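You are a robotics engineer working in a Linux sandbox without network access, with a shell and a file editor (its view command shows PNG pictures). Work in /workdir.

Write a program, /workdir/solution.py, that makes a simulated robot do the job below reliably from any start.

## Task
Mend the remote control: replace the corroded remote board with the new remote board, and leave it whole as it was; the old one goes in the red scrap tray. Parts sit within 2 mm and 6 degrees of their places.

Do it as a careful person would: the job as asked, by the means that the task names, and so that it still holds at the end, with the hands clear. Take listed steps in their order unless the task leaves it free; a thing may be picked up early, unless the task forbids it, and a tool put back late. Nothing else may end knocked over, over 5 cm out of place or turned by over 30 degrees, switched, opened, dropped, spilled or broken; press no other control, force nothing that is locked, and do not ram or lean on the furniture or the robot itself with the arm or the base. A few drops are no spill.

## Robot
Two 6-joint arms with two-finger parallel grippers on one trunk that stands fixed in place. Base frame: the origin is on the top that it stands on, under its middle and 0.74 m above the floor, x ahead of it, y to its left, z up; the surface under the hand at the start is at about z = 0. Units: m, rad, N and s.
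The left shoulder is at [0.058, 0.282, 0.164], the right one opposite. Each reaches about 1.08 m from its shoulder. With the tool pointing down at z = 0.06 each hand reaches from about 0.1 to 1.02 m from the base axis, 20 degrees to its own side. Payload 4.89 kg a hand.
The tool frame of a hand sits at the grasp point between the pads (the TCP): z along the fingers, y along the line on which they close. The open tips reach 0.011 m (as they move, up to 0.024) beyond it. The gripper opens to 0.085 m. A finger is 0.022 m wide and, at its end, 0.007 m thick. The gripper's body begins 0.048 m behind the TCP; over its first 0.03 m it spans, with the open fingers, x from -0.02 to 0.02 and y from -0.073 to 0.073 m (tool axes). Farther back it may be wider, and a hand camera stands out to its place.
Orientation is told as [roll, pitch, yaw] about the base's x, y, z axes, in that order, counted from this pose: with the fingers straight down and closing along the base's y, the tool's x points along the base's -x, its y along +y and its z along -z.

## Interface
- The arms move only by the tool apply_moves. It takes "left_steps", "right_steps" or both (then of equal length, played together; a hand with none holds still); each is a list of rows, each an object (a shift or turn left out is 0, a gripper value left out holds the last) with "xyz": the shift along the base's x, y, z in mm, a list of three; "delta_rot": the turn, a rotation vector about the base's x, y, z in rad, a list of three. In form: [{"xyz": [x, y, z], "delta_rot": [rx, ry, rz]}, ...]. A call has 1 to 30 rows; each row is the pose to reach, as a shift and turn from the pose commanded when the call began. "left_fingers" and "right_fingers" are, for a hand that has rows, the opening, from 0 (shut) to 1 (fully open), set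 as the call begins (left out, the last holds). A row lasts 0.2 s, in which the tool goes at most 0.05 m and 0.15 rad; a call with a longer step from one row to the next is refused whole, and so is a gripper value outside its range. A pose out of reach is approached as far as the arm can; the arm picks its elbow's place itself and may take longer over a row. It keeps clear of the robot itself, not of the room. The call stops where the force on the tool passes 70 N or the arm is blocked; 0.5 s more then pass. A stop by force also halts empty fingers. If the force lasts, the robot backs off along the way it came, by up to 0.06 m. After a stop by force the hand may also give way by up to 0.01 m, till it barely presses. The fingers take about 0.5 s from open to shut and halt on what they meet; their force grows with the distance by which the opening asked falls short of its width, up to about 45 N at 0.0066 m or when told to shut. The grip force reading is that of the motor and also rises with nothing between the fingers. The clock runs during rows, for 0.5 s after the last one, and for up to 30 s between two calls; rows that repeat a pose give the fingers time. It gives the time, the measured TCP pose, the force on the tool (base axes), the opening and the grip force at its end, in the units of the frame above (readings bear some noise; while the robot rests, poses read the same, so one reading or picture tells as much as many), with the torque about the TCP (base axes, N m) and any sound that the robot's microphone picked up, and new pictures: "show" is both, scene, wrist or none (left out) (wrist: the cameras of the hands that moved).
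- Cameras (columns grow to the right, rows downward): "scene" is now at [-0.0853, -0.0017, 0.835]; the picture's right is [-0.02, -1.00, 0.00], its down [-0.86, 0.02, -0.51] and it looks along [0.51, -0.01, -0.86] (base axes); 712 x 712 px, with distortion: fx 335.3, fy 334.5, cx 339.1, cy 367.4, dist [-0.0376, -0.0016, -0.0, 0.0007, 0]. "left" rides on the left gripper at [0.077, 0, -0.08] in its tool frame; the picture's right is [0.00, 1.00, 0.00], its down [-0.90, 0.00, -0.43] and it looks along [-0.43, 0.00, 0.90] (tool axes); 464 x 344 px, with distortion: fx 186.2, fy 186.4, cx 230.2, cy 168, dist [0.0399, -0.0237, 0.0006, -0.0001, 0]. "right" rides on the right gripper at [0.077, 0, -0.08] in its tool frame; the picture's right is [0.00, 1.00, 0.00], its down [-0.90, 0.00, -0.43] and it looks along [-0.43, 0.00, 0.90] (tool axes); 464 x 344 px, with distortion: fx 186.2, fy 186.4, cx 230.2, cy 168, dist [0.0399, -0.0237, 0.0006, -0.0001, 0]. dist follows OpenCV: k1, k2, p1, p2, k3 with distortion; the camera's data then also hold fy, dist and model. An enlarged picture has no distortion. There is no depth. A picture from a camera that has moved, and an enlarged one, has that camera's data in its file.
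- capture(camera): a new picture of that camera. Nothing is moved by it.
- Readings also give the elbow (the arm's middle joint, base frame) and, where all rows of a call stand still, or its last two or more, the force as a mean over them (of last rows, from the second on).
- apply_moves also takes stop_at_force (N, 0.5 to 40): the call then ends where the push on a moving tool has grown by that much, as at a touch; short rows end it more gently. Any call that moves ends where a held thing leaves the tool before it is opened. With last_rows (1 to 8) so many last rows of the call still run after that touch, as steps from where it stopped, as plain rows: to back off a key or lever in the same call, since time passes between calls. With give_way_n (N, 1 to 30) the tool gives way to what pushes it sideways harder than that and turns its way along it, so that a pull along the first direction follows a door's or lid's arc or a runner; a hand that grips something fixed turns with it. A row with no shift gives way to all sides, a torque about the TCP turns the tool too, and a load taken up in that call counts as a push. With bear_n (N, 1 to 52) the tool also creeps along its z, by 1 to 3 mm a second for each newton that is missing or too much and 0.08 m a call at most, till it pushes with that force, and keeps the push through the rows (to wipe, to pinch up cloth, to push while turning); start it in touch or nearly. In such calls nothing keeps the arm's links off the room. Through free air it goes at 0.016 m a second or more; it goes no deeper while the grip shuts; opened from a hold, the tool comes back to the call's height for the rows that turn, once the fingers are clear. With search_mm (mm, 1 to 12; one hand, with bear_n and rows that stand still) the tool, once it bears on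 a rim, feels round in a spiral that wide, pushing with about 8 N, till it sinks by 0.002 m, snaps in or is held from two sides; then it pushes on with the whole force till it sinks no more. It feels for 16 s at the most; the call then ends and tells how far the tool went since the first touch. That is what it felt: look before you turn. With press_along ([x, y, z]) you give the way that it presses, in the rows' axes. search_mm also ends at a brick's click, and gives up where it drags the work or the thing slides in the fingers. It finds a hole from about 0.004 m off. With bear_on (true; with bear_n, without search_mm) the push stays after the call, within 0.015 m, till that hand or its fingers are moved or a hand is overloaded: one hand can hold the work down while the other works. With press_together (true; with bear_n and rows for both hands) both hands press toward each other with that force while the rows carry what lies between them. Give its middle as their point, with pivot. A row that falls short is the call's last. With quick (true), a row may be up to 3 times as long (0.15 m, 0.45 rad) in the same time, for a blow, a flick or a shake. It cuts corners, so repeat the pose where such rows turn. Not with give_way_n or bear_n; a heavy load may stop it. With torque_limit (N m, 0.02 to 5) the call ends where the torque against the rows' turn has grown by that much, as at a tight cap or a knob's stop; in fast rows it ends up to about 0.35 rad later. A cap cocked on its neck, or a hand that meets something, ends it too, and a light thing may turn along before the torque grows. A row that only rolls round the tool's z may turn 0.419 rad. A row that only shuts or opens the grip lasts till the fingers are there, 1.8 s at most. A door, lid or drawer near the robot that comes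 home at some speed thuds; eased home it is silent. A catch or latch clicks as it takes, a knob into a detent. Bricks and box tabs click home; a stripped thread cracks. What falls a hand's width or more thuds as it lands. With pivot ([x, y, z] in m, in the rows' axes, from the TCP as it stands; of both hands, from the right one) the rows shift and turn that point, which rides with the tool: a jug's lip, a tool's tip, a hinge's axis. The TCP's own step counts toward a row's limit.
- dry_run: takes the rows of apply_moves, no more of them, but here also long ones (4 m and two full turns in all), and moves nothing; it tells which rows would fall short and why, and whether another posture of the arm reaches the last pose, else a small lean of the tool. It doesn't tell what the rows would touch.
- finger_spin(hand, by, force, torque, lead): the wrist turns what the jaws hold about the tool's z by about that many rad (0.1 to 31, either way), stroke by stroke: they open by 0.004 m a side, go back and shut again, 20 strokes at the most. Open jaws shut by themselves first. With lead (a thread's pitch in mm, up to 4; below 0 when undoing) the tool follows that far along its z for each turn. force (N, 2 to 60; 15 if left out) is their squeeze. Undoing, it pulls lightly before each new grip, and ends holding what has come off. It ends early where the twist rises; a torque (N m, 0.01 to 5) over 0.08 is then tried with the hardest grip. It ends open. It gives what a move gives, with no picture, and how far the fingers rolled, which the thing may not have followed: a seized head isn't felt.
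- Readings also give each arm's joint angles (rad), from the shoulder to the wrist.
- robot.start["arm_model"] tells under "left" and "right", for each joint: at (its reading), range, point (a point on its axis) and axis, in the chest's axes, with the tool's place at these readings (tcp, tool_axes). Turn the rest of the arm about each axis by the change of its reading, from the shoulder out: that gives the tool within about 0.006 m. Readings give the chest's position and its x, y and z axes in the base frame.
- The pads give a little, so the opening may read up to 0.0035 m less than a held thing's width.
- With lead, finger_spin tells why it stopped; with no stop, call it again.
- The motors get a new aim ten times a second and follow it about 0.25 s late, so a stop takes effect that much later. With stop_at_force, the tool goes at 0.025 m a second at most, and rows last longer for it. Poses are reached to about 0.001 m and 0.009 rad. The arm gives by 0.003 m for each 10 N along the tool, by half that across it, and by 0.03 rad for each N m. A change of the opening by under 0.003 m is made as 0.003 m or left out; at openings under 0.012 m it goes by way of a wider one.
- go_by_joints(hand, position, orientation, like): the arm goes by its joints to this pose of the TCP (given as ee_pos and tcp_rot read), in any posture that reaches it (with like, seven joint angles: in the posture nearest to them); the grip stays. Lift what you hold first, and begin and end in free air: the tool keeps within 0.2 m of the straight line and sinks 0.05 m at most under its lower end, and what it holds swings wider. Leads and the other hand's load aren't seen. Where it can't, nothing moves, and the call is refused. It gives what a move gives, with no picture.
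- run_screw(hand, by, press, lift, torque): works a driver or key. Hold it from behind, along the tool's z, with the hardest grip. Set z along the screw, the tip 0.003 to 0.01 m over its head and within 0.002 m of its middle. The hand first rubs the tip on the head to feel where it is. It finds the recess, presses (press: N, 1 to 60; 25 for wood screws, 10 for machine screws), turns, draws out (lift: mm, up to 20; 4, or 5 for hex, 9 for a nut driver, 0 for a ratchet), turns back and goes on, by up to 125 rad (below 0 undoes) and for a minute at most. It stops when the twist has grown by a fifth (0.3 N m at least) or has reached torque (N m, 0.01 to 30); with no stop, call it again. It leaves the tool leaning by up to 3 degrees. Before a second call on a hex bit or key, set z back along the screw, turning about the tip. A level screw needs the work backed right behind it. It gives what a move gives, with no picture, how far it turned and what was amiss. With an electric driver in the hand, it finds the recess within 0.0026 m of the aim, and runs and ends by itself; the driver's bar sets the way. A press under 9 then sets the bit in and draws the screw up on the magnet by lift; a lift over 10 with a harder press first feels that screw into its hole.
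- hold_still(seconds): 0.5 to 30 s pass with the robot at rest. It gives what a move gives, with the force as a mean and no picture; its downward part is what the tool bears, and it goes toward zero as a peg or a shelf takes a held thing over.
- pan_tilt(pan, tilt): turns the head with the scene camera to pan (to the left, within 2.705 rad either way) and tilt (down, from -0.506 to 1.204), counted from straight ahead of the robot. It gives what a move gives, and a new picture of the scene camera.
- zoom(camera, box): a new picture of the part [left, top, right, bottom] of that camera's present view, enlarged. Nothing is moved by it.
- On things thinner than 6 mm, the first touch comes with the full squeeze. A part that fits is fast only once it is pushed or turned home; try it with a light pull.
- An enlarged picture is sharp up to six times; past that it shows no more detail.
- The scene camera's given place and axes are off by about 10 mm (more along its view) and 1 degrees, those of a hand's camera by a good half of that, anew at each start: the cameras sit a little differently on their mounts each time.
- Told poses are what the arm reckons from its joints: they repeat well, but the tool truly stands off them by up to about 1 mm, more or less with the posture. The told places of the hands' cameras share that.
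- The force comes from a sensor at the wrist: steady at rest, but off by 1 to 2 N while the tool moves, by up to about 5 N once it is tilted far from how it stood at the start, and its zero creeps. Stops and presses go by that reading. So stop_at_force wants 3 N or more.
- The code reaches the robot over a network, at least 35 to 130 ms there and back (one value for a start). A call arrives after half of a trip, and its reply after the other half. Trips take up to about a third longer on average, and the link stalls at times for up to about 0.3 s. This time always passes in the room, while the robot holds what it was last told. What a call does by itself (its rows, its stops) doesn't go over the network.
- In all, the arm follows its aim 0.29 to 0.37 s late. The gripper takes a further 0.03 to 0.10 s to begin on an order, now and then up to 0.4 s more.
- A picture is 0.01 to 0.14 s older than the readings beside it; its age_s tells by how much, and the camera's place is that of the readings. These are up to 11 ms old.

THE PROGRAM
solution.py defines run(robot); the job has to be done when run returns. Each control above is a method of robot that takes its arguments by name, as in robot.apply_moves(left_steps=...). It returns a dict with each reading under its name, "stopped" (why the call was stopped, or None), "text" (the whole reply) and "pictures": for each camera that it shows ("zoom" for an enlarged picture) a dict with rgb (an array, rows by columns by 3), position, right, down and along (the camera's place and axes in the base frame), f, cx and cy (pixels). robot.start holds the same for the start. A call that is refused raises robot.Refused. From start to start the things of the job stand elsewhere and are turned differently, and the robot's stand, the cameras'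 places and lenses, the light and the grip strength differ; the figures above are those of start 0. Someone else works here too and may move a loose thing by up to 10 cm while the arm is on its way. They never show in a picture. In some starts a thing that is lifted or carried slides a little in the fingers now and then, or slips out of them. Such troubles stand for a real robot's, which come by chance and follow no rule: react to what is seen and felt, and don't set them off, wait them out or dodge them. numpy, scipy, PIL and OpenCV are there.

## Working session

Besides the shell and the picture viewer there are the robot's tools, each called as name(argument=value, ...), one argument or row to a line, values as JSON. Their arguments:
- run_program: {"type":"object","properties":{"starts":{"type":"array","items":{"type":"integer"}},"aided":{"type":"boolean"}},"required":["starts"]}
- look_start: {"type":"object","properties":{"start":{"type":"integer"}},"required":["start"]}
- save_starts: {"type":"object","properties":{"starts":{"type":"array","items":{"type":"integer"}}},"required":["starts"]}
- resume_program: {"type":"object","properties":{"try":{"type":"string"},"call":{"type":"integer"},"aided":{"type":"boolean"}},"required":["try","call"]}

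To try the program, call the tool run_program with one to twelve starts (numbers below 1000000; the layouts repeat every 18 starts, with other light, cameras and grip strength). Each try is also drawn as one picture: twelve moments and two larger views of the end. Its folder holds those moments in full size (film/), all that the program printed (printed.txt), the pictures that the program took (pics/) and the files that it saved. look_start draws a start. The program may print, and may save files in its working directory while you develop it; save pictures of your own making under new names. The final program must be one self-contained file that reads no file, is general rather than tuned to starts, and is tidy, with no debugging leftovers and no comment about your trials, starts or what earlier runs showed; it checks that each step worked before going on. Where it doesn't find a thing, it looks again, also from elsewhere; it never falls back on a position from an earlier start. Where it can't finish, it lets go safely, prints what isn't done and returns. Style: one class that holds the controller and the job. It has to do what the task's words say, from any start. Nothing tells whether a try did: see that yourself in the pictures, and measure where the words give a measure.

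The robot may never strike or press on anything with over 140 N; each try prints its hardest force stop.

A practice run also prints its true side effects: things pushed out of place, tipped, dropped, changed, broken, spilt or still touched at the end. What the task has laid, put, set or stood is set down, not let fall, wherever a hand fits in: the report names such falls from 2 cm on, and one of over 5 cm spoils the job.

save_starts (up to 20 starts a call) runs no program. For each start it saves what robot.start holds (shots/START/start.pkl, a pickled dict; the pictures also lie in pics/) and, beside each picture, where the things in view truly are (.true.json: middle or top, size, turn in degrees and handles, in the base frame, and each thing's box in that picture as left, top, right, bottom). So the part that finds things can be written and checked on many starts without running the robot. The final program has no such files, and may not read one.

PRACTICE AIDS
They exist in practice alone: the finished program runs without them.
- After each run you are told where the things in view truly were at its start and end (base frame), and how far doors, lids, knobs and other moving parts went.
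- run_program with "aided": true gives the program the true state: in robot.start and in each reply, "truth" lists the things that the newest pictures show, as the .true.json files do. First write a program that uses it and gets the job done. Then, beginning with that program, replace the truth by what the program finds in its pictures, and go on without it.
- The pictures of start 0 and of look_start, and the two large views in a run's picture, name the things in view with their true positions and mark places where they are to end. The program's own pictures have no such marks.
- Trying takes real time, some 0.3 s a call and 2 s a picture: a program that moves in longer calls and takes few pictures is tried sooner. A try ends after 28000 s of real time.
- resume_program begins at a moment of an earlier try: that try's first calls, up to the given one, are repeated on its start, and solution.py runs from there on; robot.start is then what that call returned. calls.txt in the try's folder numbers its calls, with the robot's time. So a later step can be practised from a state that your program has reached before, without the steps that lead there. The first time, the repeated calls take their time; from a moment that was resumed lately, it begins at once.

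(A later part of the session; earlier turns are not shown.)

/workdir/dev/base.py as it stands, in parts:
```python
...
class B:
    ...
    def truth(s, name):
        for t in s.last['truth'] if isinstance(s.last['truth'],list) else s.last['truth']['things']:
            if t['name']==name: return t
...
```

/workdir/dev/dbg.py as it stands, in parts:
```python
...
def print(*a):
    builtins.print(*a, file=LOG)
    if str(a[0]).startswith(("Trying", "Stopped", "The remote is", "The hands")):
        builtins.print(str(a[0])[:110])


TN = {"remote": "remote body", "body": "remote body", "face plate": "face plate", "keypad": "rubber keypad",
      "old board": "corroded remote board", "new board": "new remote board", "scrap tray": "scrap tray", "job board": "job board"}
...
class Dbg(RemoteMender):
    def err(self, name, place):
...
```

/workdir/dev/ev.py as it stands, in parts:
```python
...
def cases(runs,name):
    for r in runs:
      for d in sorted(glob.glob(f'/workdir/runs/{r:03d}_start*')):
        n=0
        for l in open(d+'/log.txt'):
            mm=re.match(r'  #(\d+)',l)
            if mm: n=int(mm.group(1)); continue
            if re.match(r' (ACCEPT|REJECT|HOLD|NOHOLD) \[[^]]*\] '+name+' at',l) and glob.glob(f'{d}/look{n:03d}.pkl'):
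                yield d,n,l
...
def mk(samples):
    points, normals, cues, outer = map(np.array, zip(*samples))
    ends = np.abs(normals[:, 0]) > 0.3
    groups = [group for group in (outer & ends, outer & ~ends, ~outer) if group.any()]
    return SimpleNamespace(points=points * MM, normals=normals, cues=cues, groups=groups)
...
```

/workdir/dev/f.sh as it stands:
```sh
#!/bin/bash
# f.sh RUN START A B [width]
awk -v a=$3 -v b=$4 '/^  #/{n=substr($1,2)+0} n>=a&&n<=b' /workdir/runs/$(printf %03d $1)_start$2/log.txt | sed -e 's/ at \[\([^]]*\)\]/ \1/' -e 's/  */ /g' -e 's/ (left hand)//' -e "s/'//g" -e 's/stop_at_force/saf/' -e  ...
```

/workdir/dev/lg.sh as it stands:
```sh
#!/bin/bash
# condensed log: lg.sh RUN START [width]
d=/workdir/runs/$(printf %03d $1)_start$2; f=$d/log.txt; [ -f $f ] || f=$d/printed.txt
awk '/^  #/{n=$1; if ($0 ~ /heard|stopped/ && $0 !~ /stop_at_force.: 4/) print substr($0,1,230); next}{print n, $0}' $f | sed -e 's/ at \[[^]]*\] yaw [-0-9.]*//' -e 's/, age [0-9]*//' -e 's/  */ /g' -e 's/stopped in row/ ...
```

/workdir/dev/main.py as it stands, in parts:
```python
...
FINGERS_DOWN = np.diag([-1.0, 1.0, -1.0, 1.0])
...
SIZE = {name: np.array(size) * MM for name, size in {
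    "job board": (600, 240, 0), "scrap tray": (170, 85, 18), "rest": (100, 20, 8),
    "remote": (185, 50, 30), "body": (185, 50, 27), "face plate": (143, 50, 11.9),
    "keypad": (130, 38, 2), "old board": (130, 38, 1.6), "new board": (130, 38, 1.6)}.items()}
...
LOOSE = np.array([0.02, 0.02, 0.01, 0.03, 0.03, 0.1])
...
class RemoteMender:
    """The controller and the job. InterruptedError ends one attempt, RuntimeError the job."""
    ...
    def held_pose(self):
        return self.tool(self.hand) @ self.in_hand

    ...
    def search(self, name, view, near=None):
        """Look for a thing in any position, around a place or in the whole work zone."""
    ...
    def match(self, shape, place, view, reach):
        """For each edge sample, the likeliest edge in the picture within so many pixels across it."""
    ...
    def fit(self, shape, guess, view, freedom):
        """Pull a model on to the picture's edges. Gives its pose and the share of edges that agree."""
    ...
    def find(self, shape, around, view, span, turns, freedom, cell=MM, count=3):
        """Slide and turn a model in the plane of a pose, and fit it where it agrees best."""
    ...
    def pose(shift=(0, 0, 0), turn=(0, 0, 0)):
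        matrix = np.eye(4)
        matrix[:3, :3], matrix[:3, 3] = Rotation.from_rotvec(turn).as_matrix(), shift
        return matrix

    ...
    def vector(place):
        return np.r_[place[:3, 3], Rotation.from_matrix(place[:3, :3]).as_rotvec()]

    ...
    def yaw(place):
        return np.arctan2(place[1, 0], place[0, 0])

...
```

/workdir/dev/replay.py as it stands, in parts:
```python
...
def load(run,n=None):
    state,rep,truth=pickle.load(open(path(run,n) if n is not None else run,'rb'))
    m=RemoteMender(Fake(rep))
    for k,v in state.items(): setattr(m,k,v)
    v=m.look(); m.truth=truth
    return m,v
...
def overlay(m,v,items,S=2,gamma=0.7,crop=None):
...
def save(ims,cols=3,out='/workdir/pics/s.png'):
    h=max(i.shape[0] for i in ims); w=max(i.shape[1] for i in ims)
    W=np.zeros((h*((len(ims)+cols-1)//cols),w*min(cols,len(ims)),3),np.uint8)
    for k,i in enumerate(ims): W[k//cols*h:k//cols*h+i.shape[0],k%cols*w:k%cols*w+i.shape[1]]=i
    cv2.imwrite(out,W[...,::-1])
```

```bash
cd /workdir; grep -h RES runs/030_start16/log.txt | sort -s -k2,2 | cut -c1-210; tail -3 runs/030_start16/printed.txt
```

```text
RES 0.012 4 7.25 0.06 OK   18.0/18.4 18.0/18.0 18.0/17.9 18.0/18.3 18.0/17.9 18.0/18.2
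RES 0.012 4 7.25 0.18 OK   18.4/18.2 18.0/17.7 18.0/18.1 18.0/17.8 18.0/18.0 18.0/18.1
RES 0.012 4 7.25 0.06 OK   18.0/18.4 18.0/17.9 18.0/18.1 18.0/18.0 18.0/18.5 18.0/18.1
RES 0.012 4 7.25 0.18 OK   18.4/18.8 18.0/18.2 18.0/17.9 18.0/18.1 18.0/18.1 18.0/18.6
RES 0.019 4 7.25 0.06 OK   21.2/7.2 21.2/7.2 21.2/7.6 21.2/7.1 21.2/7.1 21.2/7.5
RES 0.019 4 7.25 0.18 OK   21.2/7.2 21.2/6.7 21.2/6.9 21.2/7.1 21.2/7.0 21.2/6.0
RES 0.019 4 7.25 0.06 OK   21.2/7.0 21.2/6.7 21.2/6.9 21.2/7.5 21.2/6.9 21.2/7.0
RES 0.019 4 7.25 0.18 OK   21.2/7.4 21.2/7.5 21.2/7.0 21.2/6.8 21.2/6.7 21.2/7.3
RES 0.023 4 7.25 0.06 OK   22.8/4.5 22.8/4.5 22.8/4.8 22.8/5.0 22.8/4.6 22.8/4.4
RES 0.023 4 7.25 0.18 OK   24.4/3.7 24.0/3.5 24.0/3.2 24.0/3.6 24.0/3.3 24.0/3.5
RES 0.023 4 7.25 0.06 OK   24.4/3.6 24.4/2.7 24.4/2.9 24.4/2.8 24.4/3.3 24.4/3.1
RES 0.023 4 7.25 0.18 OK   24.4/4.2 24.0/3.1 24.0/3.4 24.0/3.4 24.0/3.7 24.0/3.7
RES 0.024 4 7.25 0.05 OK   25.2/3.0 25.2/2.5 25.2/3.2 25.2/3.3
RES 0.025 4 7.25 0.06 OK   25.6/2.3 25.6/2.6 25.6/2.1 25.6/2.6 25.6/2.3 25.6/2.4
RES 0.025 4 7.25 0.18 OK   25.6/2.6 25.6/2.8 25.6/2.5 25.6/2.5 25.6/2.2 25.6/2.4
RES 0.025 4 7.25 0.06 OK   24.4/3.7 24.4/3.2 24.4/3.0 24.4/3.6 24.4/3.4 24.4/3.2
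RES 0.025 4 7.25 0.18 LOST 26.0/2.5 25.2/0.1
RES 0.031 0 0 0.06 OK   31.6/1.1 32.0/2.0 32.0/2.1 32.0/1.8 32.0/1.8 32.0/1.8
RES 0.031 0 0 0.18 OK   30.0/2.4 30.4/2.6 30.4/2.5 30.4/2.6 30.4/2.5 30.4/2.5
RES 0.031 0 0 0.06 LOST 36.4/0.8 36.0/0.1
RES 0.031 0 0 0.18 OK   32.4/2.8 30.0/1.7 29.2/1.0 29.2/0.7 32.0/1.4 30.4/2.0
RES 0.033 0 0 0.06 OK   34.0/1.9 34.0/1.2 33.6/1.1 33.6/1.1 33.6/1.2 33.6/1.3
RES 0.033 0 0 0.18 OK   31.6/1.8 31.6/2.3 31.6/1.9 31.6/2.0 31.6/2.4 31.6/1.9
RES 0.033 0 0 0.06 OK   32.0/2.4 31.6/2.1 31.6/1.8 31.6/1.5 31.6/2.0 31.6/1.1
RES 0.033 0 0 0.18 OK   34.0/2.0 33.6/1.1 34.0/1.4 33.6/1.1 33.6/1.4 33.6/1.2
```

```bash
cd /workdir; grep -n "stopped" runs/030_start16/log.txt | grep -v "stop_at_force': 4" | cut -c1-260; grep -n "RES" runs/030_start16/log.txt | cut -c1-40 | head -30
```

```text
25:  #24 152s l n8 [0.2057, 0.1326, 0.0404] [0.0, 0.0, -1.422] F[0.0, 0.1, 2.1] w0.0244 g0.5  ['stopped in row 8 (left hand): the held thing left the tool; the comman']
581:  #544 879s l n4 [0.2052, 0.1389, 0.0297] [-0.002, 0.004, -1.423] F[0.4, 0.2, 0.4] w0.036 g0.0 {'left_fingers': 0.363} ['stopped in row 1 (left hand): the force on the tool passed its limit a']
746:  #697 1076s l n3 [0.2056, 0.1397, 0.0366] [0.0, 0.0, -1.422] F[0.9, 0.2, -0.5] w0.0292 g0.3  ['stopped in row 3 (left hand): the held thing left the tool; the comman']
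27:RES 0.024 4 7.25 0.05 OK   25.2/3.0 2
58:RES 0.025 4 7.25 0.06 OK   25.6/2.3 2
89:RES 0.023 4 7.25 0.06 OK   22.8/4.5 2
123:RES 0.019 4 7.25 0.06 OK   21.2/7.2 
154:RES 0.012 4 7.25 0.06 OK   18.0/18.4
185:RES 0.033 0 0 0.06 OK   34.0/1.9 34.
218:RES 0.031 0 0 0.06 OK   31.6/1.1 32.
249:RES 0.025 4 7.25 0.18 OK   25.6/2.6 
280:RES 0.023 4 7.25 0.18 OK   24.4/3.7 
311:RES 0.019 4 7.25 0.18 OK   21.2/7.2 
342:RES 0.012 4 7.25 0.18 OK   18.4/18.2
373:RES 0.033 0 0 0.18 OK   31.6/1.8 31.
408:RES 0.031 0 0 0.18 OK   30.0/2.4 30.
439:RES 0.025 4 7.25 0.06 OK   24.4/3.7 
474:RES 0.023 4 7.25 0.06 OK   24.4/3.6 
505:RES 0.019 4 7.25 0.06 OK   21.2/7.0 
536:RES 0.012 4 7.25 0.06 OK   18.0/18.4
567:RES 0.033 0 0 0.06 OK   32.0/2.4 31.
587:RES 0.031 0 0 0.06 LOST 36.4/0.8 36.
604:RES 0.025 4 7.25 0.18 LOST 26.0/2.5 
636:RES 0.023 4 7.25 0.18 OK   24.4/4.2 
670:RES 0.019 4 7.25 0.18 OK   21.2/7.4 
701:RES 0.012 4 7.25 0.18 OK   18.4/18.8
732:RES 0.033 0 0 0.18 OK   34.0/2.0 33.
763:RES 0.031 0 0 0.18 OK   32.4/2.8 30.
```

```bash
cd /workdir; dev/f.sh 30 16 540 547 200; grep -n "544" runs/030_start16/log.txt | head -2 | cut -c150-600; dev/f.sh 30 16 20 26 200;  dev/f.sh 30 16 556 562 200
```

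```text
 #540 875s l n7 [0.2058 0.1393 0.0294] [0.0 -0.002 -1.422] F[0.5 -0.3 0.5] w0.0464 g0.1 {saf: 7} 
 #541 876s l n2 [0.2058 0.1393 0.0294] [0.0 -0.002 -1.422] F[0.4 -0.2 0.5] w0.0464 g0.0 
 #542 877s l n2 [0.2048 0.1392 0.0281] [0.0 0.0 -1.422] F[0.8 0.2 0.3] w0.0464 g0.1 
 #543 878s l n2 [0.2049 0.1391 0.0293] [0.0 -0.002 -1.422] F[0.8 0.1 0.7] w0.0464 g0.1 
 #544 879s l n4 [0.2052 0.1389 0.0297] [-0.002 0.004 -1.423] F[0.4 0.2 0.4] w0.036 g0.0 {left_fingers: 0.363} [row 1: the force on the tool passed its limit a]
 #545 880s l n1 [0.205 0.139 0.0298] [-0.002 0.002 -1.423] F[0.1 0.8 0.5] w0.0364 g0.2 
 #546 881s l n1 [0.205 0.1389 0.0298] [-0.002 0.002 -1.423] F[0.4 0.7 0.6] w0.0364 g0.8 
 #547 882s l n2 [0.2049 0.1392 0.0371] [0.005 -0.007 -1.422] F[-0.1 0.7 0.2] w0.036 g0.1 

and): the force on the tool passed its limit a']
 #20 145s l n1 [0.2053 0.0133 0.0753] [0.001 0.002 -1.573] F[0.9 -0.3 -0.5] w0.0252 g2.7 
 #21 148s l n13 [0.2059 0.1325 0.0757] [0.002 -0.002 -1.422] F[0.8 -0.3 -0.3] w0.0252 g2.9 
 #22 149s l n1 [0.2059 0.1325 0.0757] [0.002 0.0 -1.422] F[0.7 -0.1 -0.1] w0.0252 g2.5 
 #23 150s l n1 [0.2059 0.1325 0.0757] [0.002 0.0 -1.422] F[0.7 -0.2 -0.3] w0.0252 g3.3 
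 #24 152s l n8 [0.2057 0.1326 0.0404] [0.0 0.0 -1.422] F[0.0 0.1 2.1] w0.0244 g0.5 [row 8: the held thing left the tool
 #25 154s l n10 [0.2056 0.1326 0.0405] [0.0 0.0 -1.422] F[0.4 -0.6 1.0] w0.024 g0.1 {saf: 4} [row 4: F
RES 0.024 4 7.25 0.05 OK 25.2/3.0 25.2/2.5 25.2/3.2 25.2/3.3
 #26 155s l n4 [0.2056 0.1326 0.0405] [0.0 0.0 -1.422] F[0.3 -0.4 0.3] w0.0392 g0.2 {left_fingers: 0.462} 
 #556 893s l n2 [0.2059 0.1326 0.0792] [0.0 -0.005 -1.423] F[0.1 -0.5 0.7] w0.0392 g0.1 {left_fingers: 0.462} 
 #557 896s l n8 [0.2058 0.1322 0.0455] [0.0 -0.003 -1.423] F[0.7 0.0 0.7] w0.0392 g0.0 {saf: 7} 
 #558 897s l n5 [0.2058 0.1323 0.0337] [0.0 -0.003 -1.423] F[-0.1 0.2 0.6] w0.0392 g0.1 {saf: 7} 
 #559 899s l n4 [0.2058 0.1326 0.0345] [-0.002 -0.003 -1.423] F[-0.5 0.0 3.2] w0.026 g2.5 {left_fingers: 0.293} 
 #560 900s l n1 [0.2058 0.1326 0.0345] [-0.002 -0.003 -1.423] F[-0.5 0.1 3.1] w0.026 g2.4 
 #561 901s l n1 [0.2058 0.1326 0.0345] [-0.002 -0.003 -1.423] F[-0.5 -0.1 3.0] w0.026 g2.5 
 #562 903s l n3 [0.2058 0.1324 0.041] [0.0 -0.003 -1.423] F[0.6 0.1 0.0] w0.0252 g0.1 
```

```bash
cd /workdir; for s in 10 11 12; do echo == $s; dev/lg.sh 26 $s 130 | grep -A22 "put the old board" | cut -c1-125 | grep -v REJECT | head -24; done; grep -h "Trying\|Stopped" runs/02[26]*/log.txt | cut -c1-100 | sort | uniq -c | sort -rn
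```

```text
== 10
#104 ===== put the old board in the scrap tray
#108 ACCEPT [0.88, 0.28, 0.27] old board tilt 0.5 | ERR xy [0.1 0.8] z -0.5 yaw 0.4 (tilt 0)
#113 ACCEPT [0.89, 0.28, 0.27] old board tilt 0.5 | ERR xy [0. 0.9] z 0.1 yaw 0.3 (tilt 0)
#117 HOLD [ 0.4 0.3 21.6 0.5 -8.1 1.2] old board tilt 0.3 | ERR xy [-0.1 1.1] z -0.2 yaw 0.5 (tilt 0)
#119 HOLD [-0.8 2. 21.9 -5. -4.5 -2.7] old board tilt 0.5 | ERR xy [-0.3 1.7] z -0.3 yaw 0.5 (tilt 0)
#119 ACCEPT [1.0, 1.0, 0.67] scrap tray tilt 0.0 | ERR xy [-0.9 1.8] z 0.3 yaw 0.6 (tilt 0)
 #120 204s l n4 [0.3658, 0.2265, 0.0693] [-0.01, -0.002, -0.011] F[-0.2, -0.8, -0.3] w0.0324 g0.0 [' 4 (left hand): the held 
#122 Trying again to put the old board in the scrap tray: the old board slipped out of the fingers.
#130 ACCEPT [0.58, 0.54, 0.39, 0.17] old board tilt 0.4 | ERR xy [ 5.5 -2.8] z 11.4 yaw -0.2 (tilt 33)
#136 ACCEPT [0.58, 0.54, 0.39, 0.17] old board tilt 0.4 | ERR xy [ 5.5 -2.8] z 11.5 yaw -0.1 (tilt 33)
#142 ACCEPT [0.58, 0.55, 0.39, 0.17] old board tilt 0.4 | ERR xy [ 5.5 -2.8] z 11.5 yaw -0.1 (tilt 33)
--
#154 Not done: put the old board in the scrap tray; fit the new board; fit the keypad; snap the face plate on
== 11
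#96 ===== put the old board in the scrap tray
#100 ACCEPT [0.92, 0.34, 0.28] old board tilt 1.0 | ERR xy [-1.9 0.5] z -0.9 yaw -0.7 (tilt 0)
#109 ACCEPT [0.89, 0.34, 0.27] old board tilt 0.9 | ERR xy [-1.8 0.6] z -0.6 yaw -0.7 (tilt 0)
#113 HOLD [ -0. -1.7 21.6 12. -11.3 -4.1] old board tilt 1.2 | ERR xy [-1.4 0.4] z -0.7 yaw -0.3 (tilt 1)
 #114 183s l n14 [0.3063, 0.0093, 0.0692] [-0.007, 0.0, -1.082] F[-1.3, 0.1, -1.0] w0.034 g0.1 [' 4 (left hand): the held thi
#116 Trying again to put the old board in the scrap tray: the old board slipped out of the fingers.
#120 ACCEPT [0.89, 0.31, 0.3, 0.29] old board tilt 0.9 | ERR xy [-1.1 0.5] z -1.1 yaw -0.4 (tilt 0)
#123 ACCEPT [0.9, 0.28, 0.27] old board tilt 0.6 | ERR xy [-1.8 0.5] z -1.7 yaw -0.5 (tilt 0)
 #126 201s l n5 [0.3257, 0.0445, 0.0411] [-0.004, -0.008, -1.421] F[0.4, 0.3, 1.7] w0.0464 g0.1 {'stop_at_force': 7} [' 4
#126 Trying again to put the old board in the scrap tray:  4
#130 ACCEPT [0.89, 0.28, 0.27] old board tilt 0.8 | ERR xy [-1.7 0.5] z -1.4 yaw -0.4 (tilt 0)
 #134 212s l n5 [0.3257, 0.044, 0.0413] [-0.005, -0.012, -1.421] F[-0.3, -0.5, 1.3] w0.0464 g0.1 {'stop_at_force': 7} [' 5
#134 Trying again to put the old board in the scrap tray:  5
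#138 ACCEPT [0.9, 0.28, 0.27] old board tilt 0.9 | ERR xy [-1.7 0.8] z -1.7 yaw -0.4 (tilt 0)
 #142 224s l n5 [0.3278, 0.0322, 0.0412] [-0.004, -0.01, -1.419] F[-1.0, -0.5, 1.7] w0.0464 g0.3 {'stop_at_force': 7} [' 4
#142 Trying again to put the old board in the scrap tray:  4
#146 ACCEPT [0.89, 0.34, 0.27] old board tilt 0.8 | ERR xy [-1.7 0.7] z -1.8 yaw -0.4 (tilt 0)
 #150 236s l n5 [0.3276, 0.0326, 0.0408] [-0.014, -0.014, -1.419] F[-0.5, 0.4, 1.7] w0.0464 g0.5 {'stop_at_force': 7} [' 5
#150 Trying again to put the old board in the scrap tray:  5
#154 ACCEPT [0.89, 0.33, 0.27] old board tilt 0.8 | ERR xy [-1.6 0.6] z -1.6 yaw -0.4 (tilt 0)
 #158 248s l n5 [0.3296, 0.0208, 0.041] [-0.014, -0.01, -1.419] F[-0.6, -0.1, 1.4] w0.0464 g0.1 {'stop_at_force': 7} [' 5
#158 Trying again to put the old board in the scrap tray:  5
#162 ACCEPT [0.9, 0.28, 0.26] old board tilt 1.1 | ERR xy [-1.4 0.7] z -1.6 yaw -0.4 (tilt 0)
 #166 260s l n5 [0.3299, 0.0205, 0.041] [-0.017, -0.014, -1.421] F[0.4, -1.3, 2.4] w0.0464 g0.4 {'stop_at_force': 7} [' 5
== 12
#95 ===== put the old board in the scrap tray
#99 ACCEPT [0.83, 0.27, 0.26] old board tilt 0.2 | ERR xy [-0.8 0.6] z -0.8 yaw -0.2 (tilt 0)
#108 ACCEPT [0.88, 0.31, 0.27] old board tilt 0.2 | ERR xy [-0.9 0.4] z -0.8 yaw -0.2 (tilt 0)
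#114 HOLD [-0.7 -0.8 22.2 7.2 2. -7.3] old board tilt 0.4 | ERR xy [-1.1 0.2] z -0.4 yaw 0.1 (tilt 0)
 #115 188s l n12 [0.3525, 0.1348, 0.0702] [0.003, 0.002, 0.087] F[-1.0, -0.2, -0.7] w0.0344 g0.0 [' 12 (left hand): the held 
#117 Trying again to put the old board in the scrap tray: the old board slipped out of the fingers.
#121 ACCEPT [0.84, 0.28, 0.25] old board tilt 0.9 | ERR xy [-0.7 0.3] z -1.9 yaw 0.3 (tilt 0)
#126 ACCEPT [0.86, 0.28, 0.26] old board tilt 0.3 | ERR xy [-0.2 0.4] z -2.0 yaw 0.3 (tilt 0)
#130 HOLD [-0.1 0.6 24.2 0.8 -3.6 -3.4] old board tilt 0.2 | ERR xy [-0.1 0.6] z -1.7 yaw 0.5 (tilt 1)
#132 HOLD [-0.1 0.7 24.2 3.6 -3.9 -2.6] old board tilt 0.4 | ERR xy [-0.6 0.2] z -1.2 yaw 0.1 (tilt 1)
#132 ACCEPT [0.95, 0.6, 0.18] scrap tray tilt 0.0 | ERR xy [-1. 0.7] z 0.1 yaw -0.5 (tilt 0)
 #133 213s l n4 [0.3431, 0.2157, 0.0694] [0.002, 0.0, 0.077] F[-0.9, -0.3, -1.1] w0.034 g0.0 [' 4 (left hand): the held thing
#135 Trying again to put the old board in the scrap tray: the old board slipped out of the fingers.
#139 ACCEPT [0.81, 0.58, 0.27] old board tilt 0.3 | ERR xy [-1.2 0.1] z -1.4 yaw -0.1 (tilt 0)
#148 ACCEPT [0.75, 0.38, 0.24] old board tilt 0.4 | ERR xy [-1.1 0.3] z -0.7 yaw -0.3 (tilt 0)
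#159 Trying again to put the old board in the scrap tray: the fingers did not close on the old board.
#162 ACCEPT [0.82, 0.25, 0.24] old board tilt 0.3 | ERR xy [-1.1 0.4] z -1.3 yaw -0.2 (tilt 0)
#171 ACCEPT [0.76, 0.27, 0.25] old board tilt 0.4 | ERR xy [-0.9 0.8] z -0.6 yaw -0.1 (tilt 0)
#180 Trying again to put the old board in the scrap tray: the fingers did not close on the old board.
#183 ACCEPT [0.82, 0.57, 0.26] old board tilt 0.2 | ERR xy [-0.8 0.2] z -1.7 yaw 0.1 (tilt 0)
#192 ACCEPT [0.76, 0.26, 0.25] old board tilt 0.2 | ERR xy [-0.3 1.1] z -1.6 yaw 0.1 (tilt 0)
#204 Trying again to put the old board in the scrap tray: the fingers did not close on the old board.
#207 ACCEPT [0.83, 0.54, 0.25] old board tilt 0.3 | ERR xy [-0.4 1. ] z -1.4 yaw 0.0 (tilt 0)
#216 ACCEPT [0.77, 0.32, 0.25] old board tilt 0.3 | ERR xy [0.1 0.3] z -1.3 yaw 0.2 (tilt 0)
     19 Trying again to fit the keypad: the keypad cannot be made out in the fingers.
     10 Trying again to put the old board in the scrap tray: the fingers did not close on the old board.
      8 Trying again to put the old board in the scrap tray: the old board slipped out of the fingers.
      7 Trying again to snap the face plate on: the remote is no longer where it was.
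      7 Trying again to snap the face plate on: the face plate is no longer where it was.
      7 Trying again to put the old board in the scrap tray: stopped in row 5 (left hand): the force on the 
      4 Trying again to put the old board in the scrap tray: stopped in row 4 (left hand): the force on the 
      3 Trying again to take the keypad out: the keypad slipped out of the fingers.
      3 Trying again to take the keypad out: the fingers did not close on the keypad.
      3 Trying again to fit the keypad: the keypad is no longer where it was.
      2 Trying again to snap the face plate on: the face plate stopped short of its seat.
      2 Trying again to fit the keypad: the keypad stopped short of its seat.
      2 Trying again to fit the keypad: the keypad slipped out of the fingers.
      2 Stopped: could not snap the face plate on.
      2 Stopped: could not put the old board in the scrap tray.
      2 Stopped: could not fit the keypad.
      1 Trying again to fit the new board: the new board stopped short of its seat.
      1 Trying again to fit the new board: the new board slipped out of the fingers.
      1 Trying again to fit the keypad: the keypad does not sit in its place.
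      1 Stopped: cannot find the old board.
```

```bash
cd /workdir/dev; cat > t4.py <<'E'
from ev import *
import time
TILTED=np.array([0.02,0.02,0.01,0.3,0.15,0.1])
rows=[]
for name in ('old board','new board','keypad','face plate'):
    seen=set()
    for d,n,l in cases([22,26],name):
        if (d,n) in seen or 'HOLD' in l[:8]: continue
        seen.add((d,n))
        if not re.search(r'age 0',l): continue
        tt=int(re.search(r'\(tilt (\d+)',l).group(1))
        if tt<3 and len(seen)%3: continue
        m,v=load(f'{d}/look{n:03d}.pkl')
        if not m.calibrated or m.held: continue
        t=m.truth[TN[name]]
        y=np.radians(t['yaw']); ref=m.yaw(m.places[name]); y=ref+(y-ref+np.pi/4)%(np.pi/2)-np.pi/4
        g=m.pose((*t['centre'][:2],t['centre'][2]-SIZE[name][2]/2),(0,0,y))
        sh=m.shapes[name]
        p0,q0=m.find(sh,g,v,(0.01,0.01),[-0.03,0,0.03],LOOSE,count=1)[0]
        p1,q1=m.fit(sh,p0,v,TILTED)
        best=(None,0)
        for roll,pitch in ((0.2,0),(-0.2,0),(0.45,0),(-0.45,0),(0,0.13),(0,-0.13)):
            h=m.find(sh,g@m.pose(turn=(roll,pitch,0)),v,(0.01,0.01),[-0.03,0,0.03],TILTED,count=1)[0]
            if h[1]>best[1]: best=h
        f=lambda p: np.round(np.degrees([np.arcsin(p[2,1]),np.arcsin(p[2,0])]),1)
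        rows.append((name,tt,q0,*f(p0),q1,*f(p1),best[1],*f(best[0])))
        if tt>=3 and len([r for r in rows if r[:2]==(name,tt)])<3: print(name,d[-12:],n,'true',tt,'loose',round(q0,2),f(p0),'free',round(q1,2),f(p1),'multi',round(best[1],2),f(best[0]),err(m,name,best[0]))
    r=np.array([x[2:] for x in rows if x[0]==name and x[1]<3])
    print(name,len(r),'level: mean',np.round(r.mean(0),2),'absmax',np.round(abs(r).max(0),2),'gain max',np.round((r[:,6]-r[:,0]).max(),2))
E
time python3 t4.py
```

```text
old board /026_start10 126 true 33 loose 0.36 [-0.2  0.2] free 0.38 [10.2 -0.8] multi 0.71 [30.1 -0.5] [-0.1  2.2  9.9  0.2]
old board /026_start10 132 true 33 loose 0.45 [0.1 0.5] free 0.8 [33.4  0.2] multi 0.81 [33.4  0.2] [-0.6  1.9  9.4  0.6]
old board 29 level: mean [ 0.84 -0.12  0.39  0.84 -0.26  0.39  0.85 -0.13  0.39] absmax [0.9 0.8 1.  0.9 2.3 1.  0.9 2.3 1. ] gain max 0.02
new board 13 level: mean [1.   0.05 0.63 1.   0.1  0.68 1.   0.15 0.67] absmax [1.  0.2 1.2 1.  0.3 1.3 1.  0.4 1.3] gain max 0.0
keypad s/026_start1 200 true 18 loose 0.14 [-0.   0.1] free 0.39 [-15.3  -1.5] multi 0.38 [-13.8  -1.1] [ 1.1  4.6 10.7  1.3]
keypad s/026_start1 206 true 18 loose 0.54 [-0.2  0.1] free 0.97 [-18.2   1.7] multi 0.97 [-18.    1.7] [-3.  -0.3  7.  -0.4]
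keypad /026_start15 203 true 9 loose 0.79 [0.4 0.5] free 0.96 [9.  0.8] multi 0.96 [9.1 0.7] [-0.5 -0.8  3.  -0.5]
keypad /026_start15 215 true 9 loose 0.75 [0.3 0.7] free 0.91 [8.9 0.8] multi 0.91 [9.  0.7] [-0.5 -0.6  3.4 -0.4]
keypad 33 level: mean [0.93 0.13 0.23 0.93 0.26 0.34 0.94 0.38 0.21] absmax [1.  0.6 1.6 1.  2.  4.2 1.  2.2 0.7] gain max 0.42
face plate 16 level: mean [ 0.9   0.01  0.23  0.9  -0.01  0.24  0.9   0.02  0.25] absmax [1.  0.3 0.7 1.  0.3 0.8 1.  0.3 0.8] gain max 0.0
real	0m51.957s
user	0m50.737s
sys	0m0.918s
```

```bash
cd /workdir; dev/lg.sh 26 3 150 | sed -n '/fit the keypad/,$p' | grep -v REJECT | tail -22; dev/lg.sh 26 14 150 | sed -n '/===== fit the keypad/,$p' | tail -22
```

```text
#252 HOLD [-0. -0.7 22.4 2. -2.7 -1.3] keypad tilt 0.3 | ERR xy [-1. 1.7] z 0.8 yaw -0.6 (tilt 1)
#252 ACCEPT [0.81, 0.69, 0.17] body tilt 0.0 | ERR xy [-0.9 1.1] z -0.1 yaw -0.5 (tilt 0)
#255 HOLD [ 0.2 -0.6 22.4 2.1 -4.2 -0.6] keypad tilt 0.4 | ERR xy [-0.8 1.9] z 0.8 yaw 0.4 (tilt 0)
#263 ACCEPT [1.0, 0.25, 0.15] keypad tilt 0.2 | ERR xy [-0.6 1.6] z 0.5 yaw -0.6 (tilt 0)
#263 ACCEPT [0.93, 0.31] body tilt 0.0 | ERR xy [-0.8 1.2] z -0.1 yaw -0.5 (tilt 0)
#263 ===== snap the face plate on
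#267 ACCEPT [0.96, 0.29, 0.23] body tilt 0.0 | ERR xy [-0.9 1.1] z -0.0 yaw -0.5 (tilt 0)
#271 ACCEPT [0.79, 0.35, 0.3] face plate tilt 0.5 | ERR xy [-0.5 1.7] z -0.5 yaw -0.6 (tilt 0)
#276 ACCEPT [0.75, 0.39, 0.29] face plate tilt 0.2 | ERR xy [-0.7 2.2] z -0.2 yaw -0.6 (tilt 0)
#282 HOLD [ 0.2 -0.8 24.2 -5.3 -7.6 0.3] face plate tilt 0.5 | ERR xy [-0.7 2.6] z 0.5 yaw 0.2 (tilt 0)
#284 HOLD [ 0.2 -0.5 24.6 -4.3 -6.7 0.6] face plate tilt 0.2 | ERR xy [-1.5 2.6] z 0.9 yaw -0.3 (tilt 0)
#284 ACCEPT [0.69, 0.17, 0.15] body tilt 0.0 | ERR xy [-1. 1.3] z -0.1 yaw -0.5 (tilt 0)
#287 HOLD [ 0.5 -0.5 24.6 -4.7 -7.7 0.5] face plate tilt 0.2 | ERR xy [-1.6 2.8] z 0.0 yaw -0.3 (tilt 0)
#296 Trying again to snap the face plate on: the face plate stopped short of its seat.
#298 HOLD [ -0.9 -0.4 24.1 -2.9 -109.4 -1. ] face plate tilt 5.4 | ERR xy [-0.6 2.1] z 5.8 yaw -0.5 (tilt 5)
#301 HOLD [ -0.8 -0.4 24.1 -3.4 -114.8 -1.2] face plate tilt 0.3 | ERR xy [-0.8 2.4] z 0.9 yaw -0.5 (tilt 1)
#301 ACCEPT [0.56, 0.08, 0.03] body tilt 0.0 | ERR xy [-0.7 1.2] z -0.1 yaw -0.5 (tilt 0)
#304 HOLD [ -0.8 -0.4 24. -3.4 -115.4 -1.2] face plate tilt 0.3 | ERR xy [-0.9 2. ] z 1.4 yaw -0.5 (tilt 1)
#312 ACCEPT [0.94, 0.94, 0.19] remote tilt 0.0 | ERR xy [-0.8 1.8] z 0.2 yaw -0.6 (tilt 0)
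 #319 478s l n15 [0.2876, -0.0298, 0.0539] [0.0, 0.003, -1.214] F[-4.6, 5.9, 31.7] w0.0371 g8.1 {'bear_n': 32} ['heard: snap']
 #321 480s l n5 [0.2874, -0.029, 0.0677] [0.0, 0.003, -1.214] F[-0.5, -0.8, -0.9] w0.0384 g0.1 [' 3 (left hand): the held thing left the tool; the com
#328 The remote is mended, and the old board is in the scrap tray.
#187 HOLD [ 0.3 0.7 21.5 3. -11.1 -0.2] keypad tilt 0.7 | ERR xy [1.2 1. ] z 0.9 yaw 0.1 (tilt 0)
#187 ACCEPT [1.0, 0.22, 0.2] body tilt 0.0 | ERR xy [1.5 0.8] z 0.6 yaw 0.2 (tilt 0)
#190 HOLD [-0.1 0.7 21.4 3. -9.8 -0.4] keypad tilt 0.2 | ERR xy [1. 0.5] z 1.0 yaw 0.0 (tilt 0)
#198 ACCEPT [1.0, 0.24, 0.17] keypad tilt 0.5 | ERR xy [0.9 0.7] z 0.5 yaw 0.1 (tilt 0)
#198 ACCEPT [0.93, 0.51, 0.29] body tilt 0.0 | ERR xy [1.2 0.5] z 0.5 yaw 0.2 (tilt 0)
#198 ===== snap the face plate on
#202 ACCEPT [0.93, 0.31, 0.28] body tilt 0.0 | ERR xy [1.2 0.6] z 0.6 yaw 0.2 (tilt 0)
#206 ACCEPT [0.98, 0.29, 0.29] face plate tilt 0.6 | ERR xy [0.5 0.3] z 0.4 yaw 0.2 (tilt 0)
#215 ACCEPT [1.0, 0.29, 0.29] face plate tilt 0.2 | ERR xy [0.6 0.4] z 0.4 yaw 0.2 (tilt 0)
#219 HOLD [ 0.8 0.8 24.5 -5.2 -4.1 3.8] face plate tilt 0.5 | ERR xy [1.1 1.2] z 0.4 yaw 0.1 (tilt 0)
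#221 HOLD [ 0.7 0.4 25. -3.6 -5. 2.8] face plate tilt 0.1 | ERR xy [0.5 0.9] z 0.9 yaw -0.6 (tilt 0)
#221 ACCEPT [0.69, 0.15, 0.1] body tilt 0.0 | ERR xy [1.3 0.5] z 0.6 yaw 0.2 (tilt 0)
#224 HOLD [ 1. 0.3 24.6 -0.9 -5.5 2.9] face plate tilt 0.1 | ERR xy [0.4 1.5] z 1.4 yaw -0.6 (tilt 0)
#235 Trying again to snap the face plate on: the face plate stopped short of its seat.
#237 HOLD [ -0.4 0.4 24.3 -4.8 -114.9 -2.7] face plate tilt 5.8 | ERR xy [ 0.7 -0. ] z 6.3 yaw 0.3 (tilt 5)
#240 HOLD [ -0.4 0.3 24.5 -3.1 -120. -0.4] face plate tilt 0.5 | ERR xy [1. 1.1] z 0.8 yaw 0.3 (tilt 0)
#240 ACCEPT [0.62, 0.15, 0.12] body tilt 0.0 | ERR xy [ 0.8 -0. ] z 0.6 yaw 0.2 (tilt 0)
#243 HOLD [ -0.5 0.7 24.6 -3.7 -122.1 -1.4] face plate tilt 0.2 | ERR xy [1.1 0.5] z 0.9 yaw 0.3 (tilt 1)
#255 ACCEPT [0.96, 0.96, 0.17] remote tilt 0.0 | ERR xy [1.3 0.5] z 0.8 yaw 0.2 (tilt 0)
 #263 399s l n15 [0.3018, 0.0115, 0.0546] [0.002, -0.004, -1.55] F[-1.8, 5.7, 31.5] w0.0369 g6.1 {'bear_n': 32} ['heard: snap']
 #265 401s l n5 [0.3015, 0.0113, 0.0688] [0.002, -0.003, -1.55] F[0.5, 0.2, -0.5] w0.0381 g0.1 [' 3 (left hand): the held thing left the tool; the com
#270 The remote is mended, and the old board is in the scrap tray.
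```

```bash
cd /workdir/dev; cat > rel.py <<'E'
import re,glob,sys,numpy as np
np.set_printoptions(suppress=True,linewidth=200,precision=2)
res={}
for r in map(int,sys.argv[1:]):
  for d in sorted(glob.glob(f'/workdir/runs/{r:03d}_start*')):
    L=[l for l in open(d+'/log.txt') if not l.startswith('  #')]
    for a,b,c in zip(L,L[1:],L[2:]):
        if a.startswith(' HOLD') and b.startswith(' ACCEPT') and ' body at' in b and c.startswith(' HOLD') and 'ERR' in c:
            def g(l):
                m=re.search(r'yaw (\S+) tilt \S+ \| ERR xy \[\s*(\S+)\s+(\S+)\s*\] z (\S+) yaw (\S+)',l); return np.array(m.groups(),float)
            B,C=g(b),g(c); y=np.radians(B[0]); e=C[1:3]-B[1:3]
            name=re.search(r'\] (.*?) at',c).group(1)
            res.setdefault(name,[]).append((e@[np.cos(y),np.sin(y)],e@[-np.sin(y),np.cos(y)],C[3]-B[3],C[4]-B[4]))
for k,v in res.items():
    v=np.array(v); print(k,len(v),'mean',v.mean(0),'sd',v.std(0)); print('  x',v[:,0]); print('  y',v[:,1])
E
python3 rel.py 17 22 26
```

```text
new board 18 mean [-0.14 -0.05  0.09  0.01] sd [0.48 0.32 0.35 0.15]
  x [-0.23 -0.   -0.23 -1.01  0.73  0.91 -0.24  0.27 -0.05 -0.18 -0.56 -0.92 -0.21 -0.31 -0.37 -0.25 -0.32  0.47]
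  y [ 0.49  0.14 -0.28  0.15 -0.04 -0.69 -0.27  0.31 -0.28  0.36  0.18 -0.08 -0.3  -0.44 -0.48  0.2   0.01  0.2 ]
keypad 17 mean [-0.07 -0.05  1.43  0.14] sd [0.48 0.34 0.97 0.41]
  x [ 0.31  0.36 -0.81 -0.29 -0.73 -0.2   0.39  0.24  0.6   0.3  -0.09 -0.71  0.29  0.33 -0.75 -0.71  0.28]
  y [-0.18 -0.63 -0.01 -0.11  0.04  0.2  -0.32 -0.56 -0.37  0.45  0.4   0.27 -0.51 -0.15  0.29  0.37 -0.05]
face plate 38 mean [-1.13 -0.36 -0.   -0.14] sd [4.61 0.75 0.46 0.35]
  x [  0.03 -28.94  -0.11   0.7    0.2    0.    -0.13  -1.08   0.11  -0.05   0.16  -0.89  -0.32   0.22   1.02  -0.75   0.07  -1.49  -0.27  -0.43  -0.79   0.3   -0.07  -0.78  -0.42  -0.83  -0.64  -0.39
  -0.39  -1.06  -0.8   -1.2   -1.02  -0.49  -0.72  -1.62  -0.82   0.78]
  y [-0.5   0.04  0.09  0.04  0.5   0.   -0.29 -1.73 -1.48 -2.27 -0.56 -2.16 -0.79 -1.69 -0.66 -0.81 -1.84  0.18  0.23 -0.25 -0.24 -0.3  -0.12  0.07  0.08  0.16  0.41 -0.14  0.22  0.49  0.5  -0.23 -0.88
  0.31 -0.29 -0.04  0.09  0.28]
```

```bash
cd /workdir/dev; cat > t5.py <<'E'
from ev import *
c=RemoteMender.contour
grid = [(14.5 * i, 12.5 * j) for i in range(-3, 4) for j in (-1, 0, 1)]
pat=[s for centre in grid for s in c('hole',(8.7,8), [(11.9, 0)], (2, 2, 0), 0, centre, False)]
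rim=c("pale", (142.8, 50), [(11.9, 0),(9,0)], (12, 40, 3), 5.6)
V={'all':mk(rim+pat),'near':mk(rim+[s for s in pat if s[1][0]<0.5]),'far':mk(rim+[s for s in pat if s[1][0]>-0.5]),'sides':mk(rim+[s for s in pat if abs(s[1][0])<0.5])}
ims=[]
for d in sorted(glob.glob('/workdir/runs/02[26]_start*')):
    L=[];n=0
    for l in open(d+'/log.txt'):
        mm=re.match(r'  #(\d+)',l)
        if mm: n=int(mm.group(1))
        else: L.append((n,l))
    for (_,a),(nb,b),(n,cc) in zip(L,L[1:],L[2:]):
        if a.startswith(' HOLD') and ' body at' in b and cc.startswith(' HOLD') and 'face plate' in cc:
            m,v=load(f'{d}/look{n:03d}.pkl'); v.boxes=v.boxes[:-1]; g=m.held_pose()
            out=[]
            for k,sh in V.items():
                p,q=m.fit(sh,g,v,LOOSE); out.append(np.round(m.vector(inv(g)@p)[[0,2,4]]*1000,2))
            e=err(m,'face plate',g)-err(m,'body',m.places['body']); y=m.yaw(g)
            print(d[-7:],n,'relx',round(e[:2]@[np.cos(y),np.sin(y)],1),'inhand',np.round(m.vector(m.in_hand@FINGERS_DOWN)[[0,2,4]]*1000,1),*out[1:])
            if d.endswith(('26_start3','26_start14')): ims.append(overlay(m,v,[('face plate',g)],S=4,crop=(160,60,300,310)))
            break
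save(ims,3)
E
python3 t5.py
```

```text
_start0 190 relx -1.2 inhand [-0.5 25.4 -3.6] [0.02 0.09 1.15] [-0.03 -0.01 -1.21] [0.01 0.18 1.08]
_start4 238 relx 0.0 inhand [ 0.7 27.1 -5.2] [-0.03 -0.01 -0.68] [-0.01  0.06 -0.29] [-0.06  0.03 -1.58]
_start6 192 relx -0.5 inhand [ 0.2 24.   4.7] [ 0.05  0.23 -3.71] [ 0.03 -0.06 -7.21] [ 0.04  0.29 -2.95]
_start7 240 relx -1.1 inhand [ 0.3 24.5 -4.9] [-0.06 -0.09  1.7 ] [ 0.47 -0.27  3.29] [ 0.53 -0.01  2.49]
_start9 173 relx -1.0 inhand [ 0.1 24.6 -3.5] [ 0.   -0.01 -0.16] [-0.02  0.04 -0.83] [-0.03  0.03 -1.68]
start13 244 relx -1.2 inhand [-0.5 24.2  2.8] [ 0.12  0.   -0.01] [-0.08 -0.04 -1.99] [-0.05  0.07 -1.65]
start14 224 relx -1.0 inhand [ 1.  24.6 -5.5] [ 0.04  0.03 -0.2 ] [-0.13 -0.02 -1.91] [-0.12  0.03 -2.06]
start16 220 relx -0.7 inhand [ 0.2 25.  -4.7] [ 0.1  -0.01 -0.07] [-0.05 -0.02 -1.97] [-0.05  0.02 -1.79]
_start3 287 relx -1.6 inhand [ 0.5 24.6 -7.7] [ 0.27 -0.09  0.66] [-0.02 -0.08 -1.72] [-0.02 -0.01 -1.15]
_start7 216 relx 0.8 inhand [  0.2  25.4 -13. ] [-0.    0.06  0.42] [0.01 0.03 0.33] [0.04 0.62 9.25]
```

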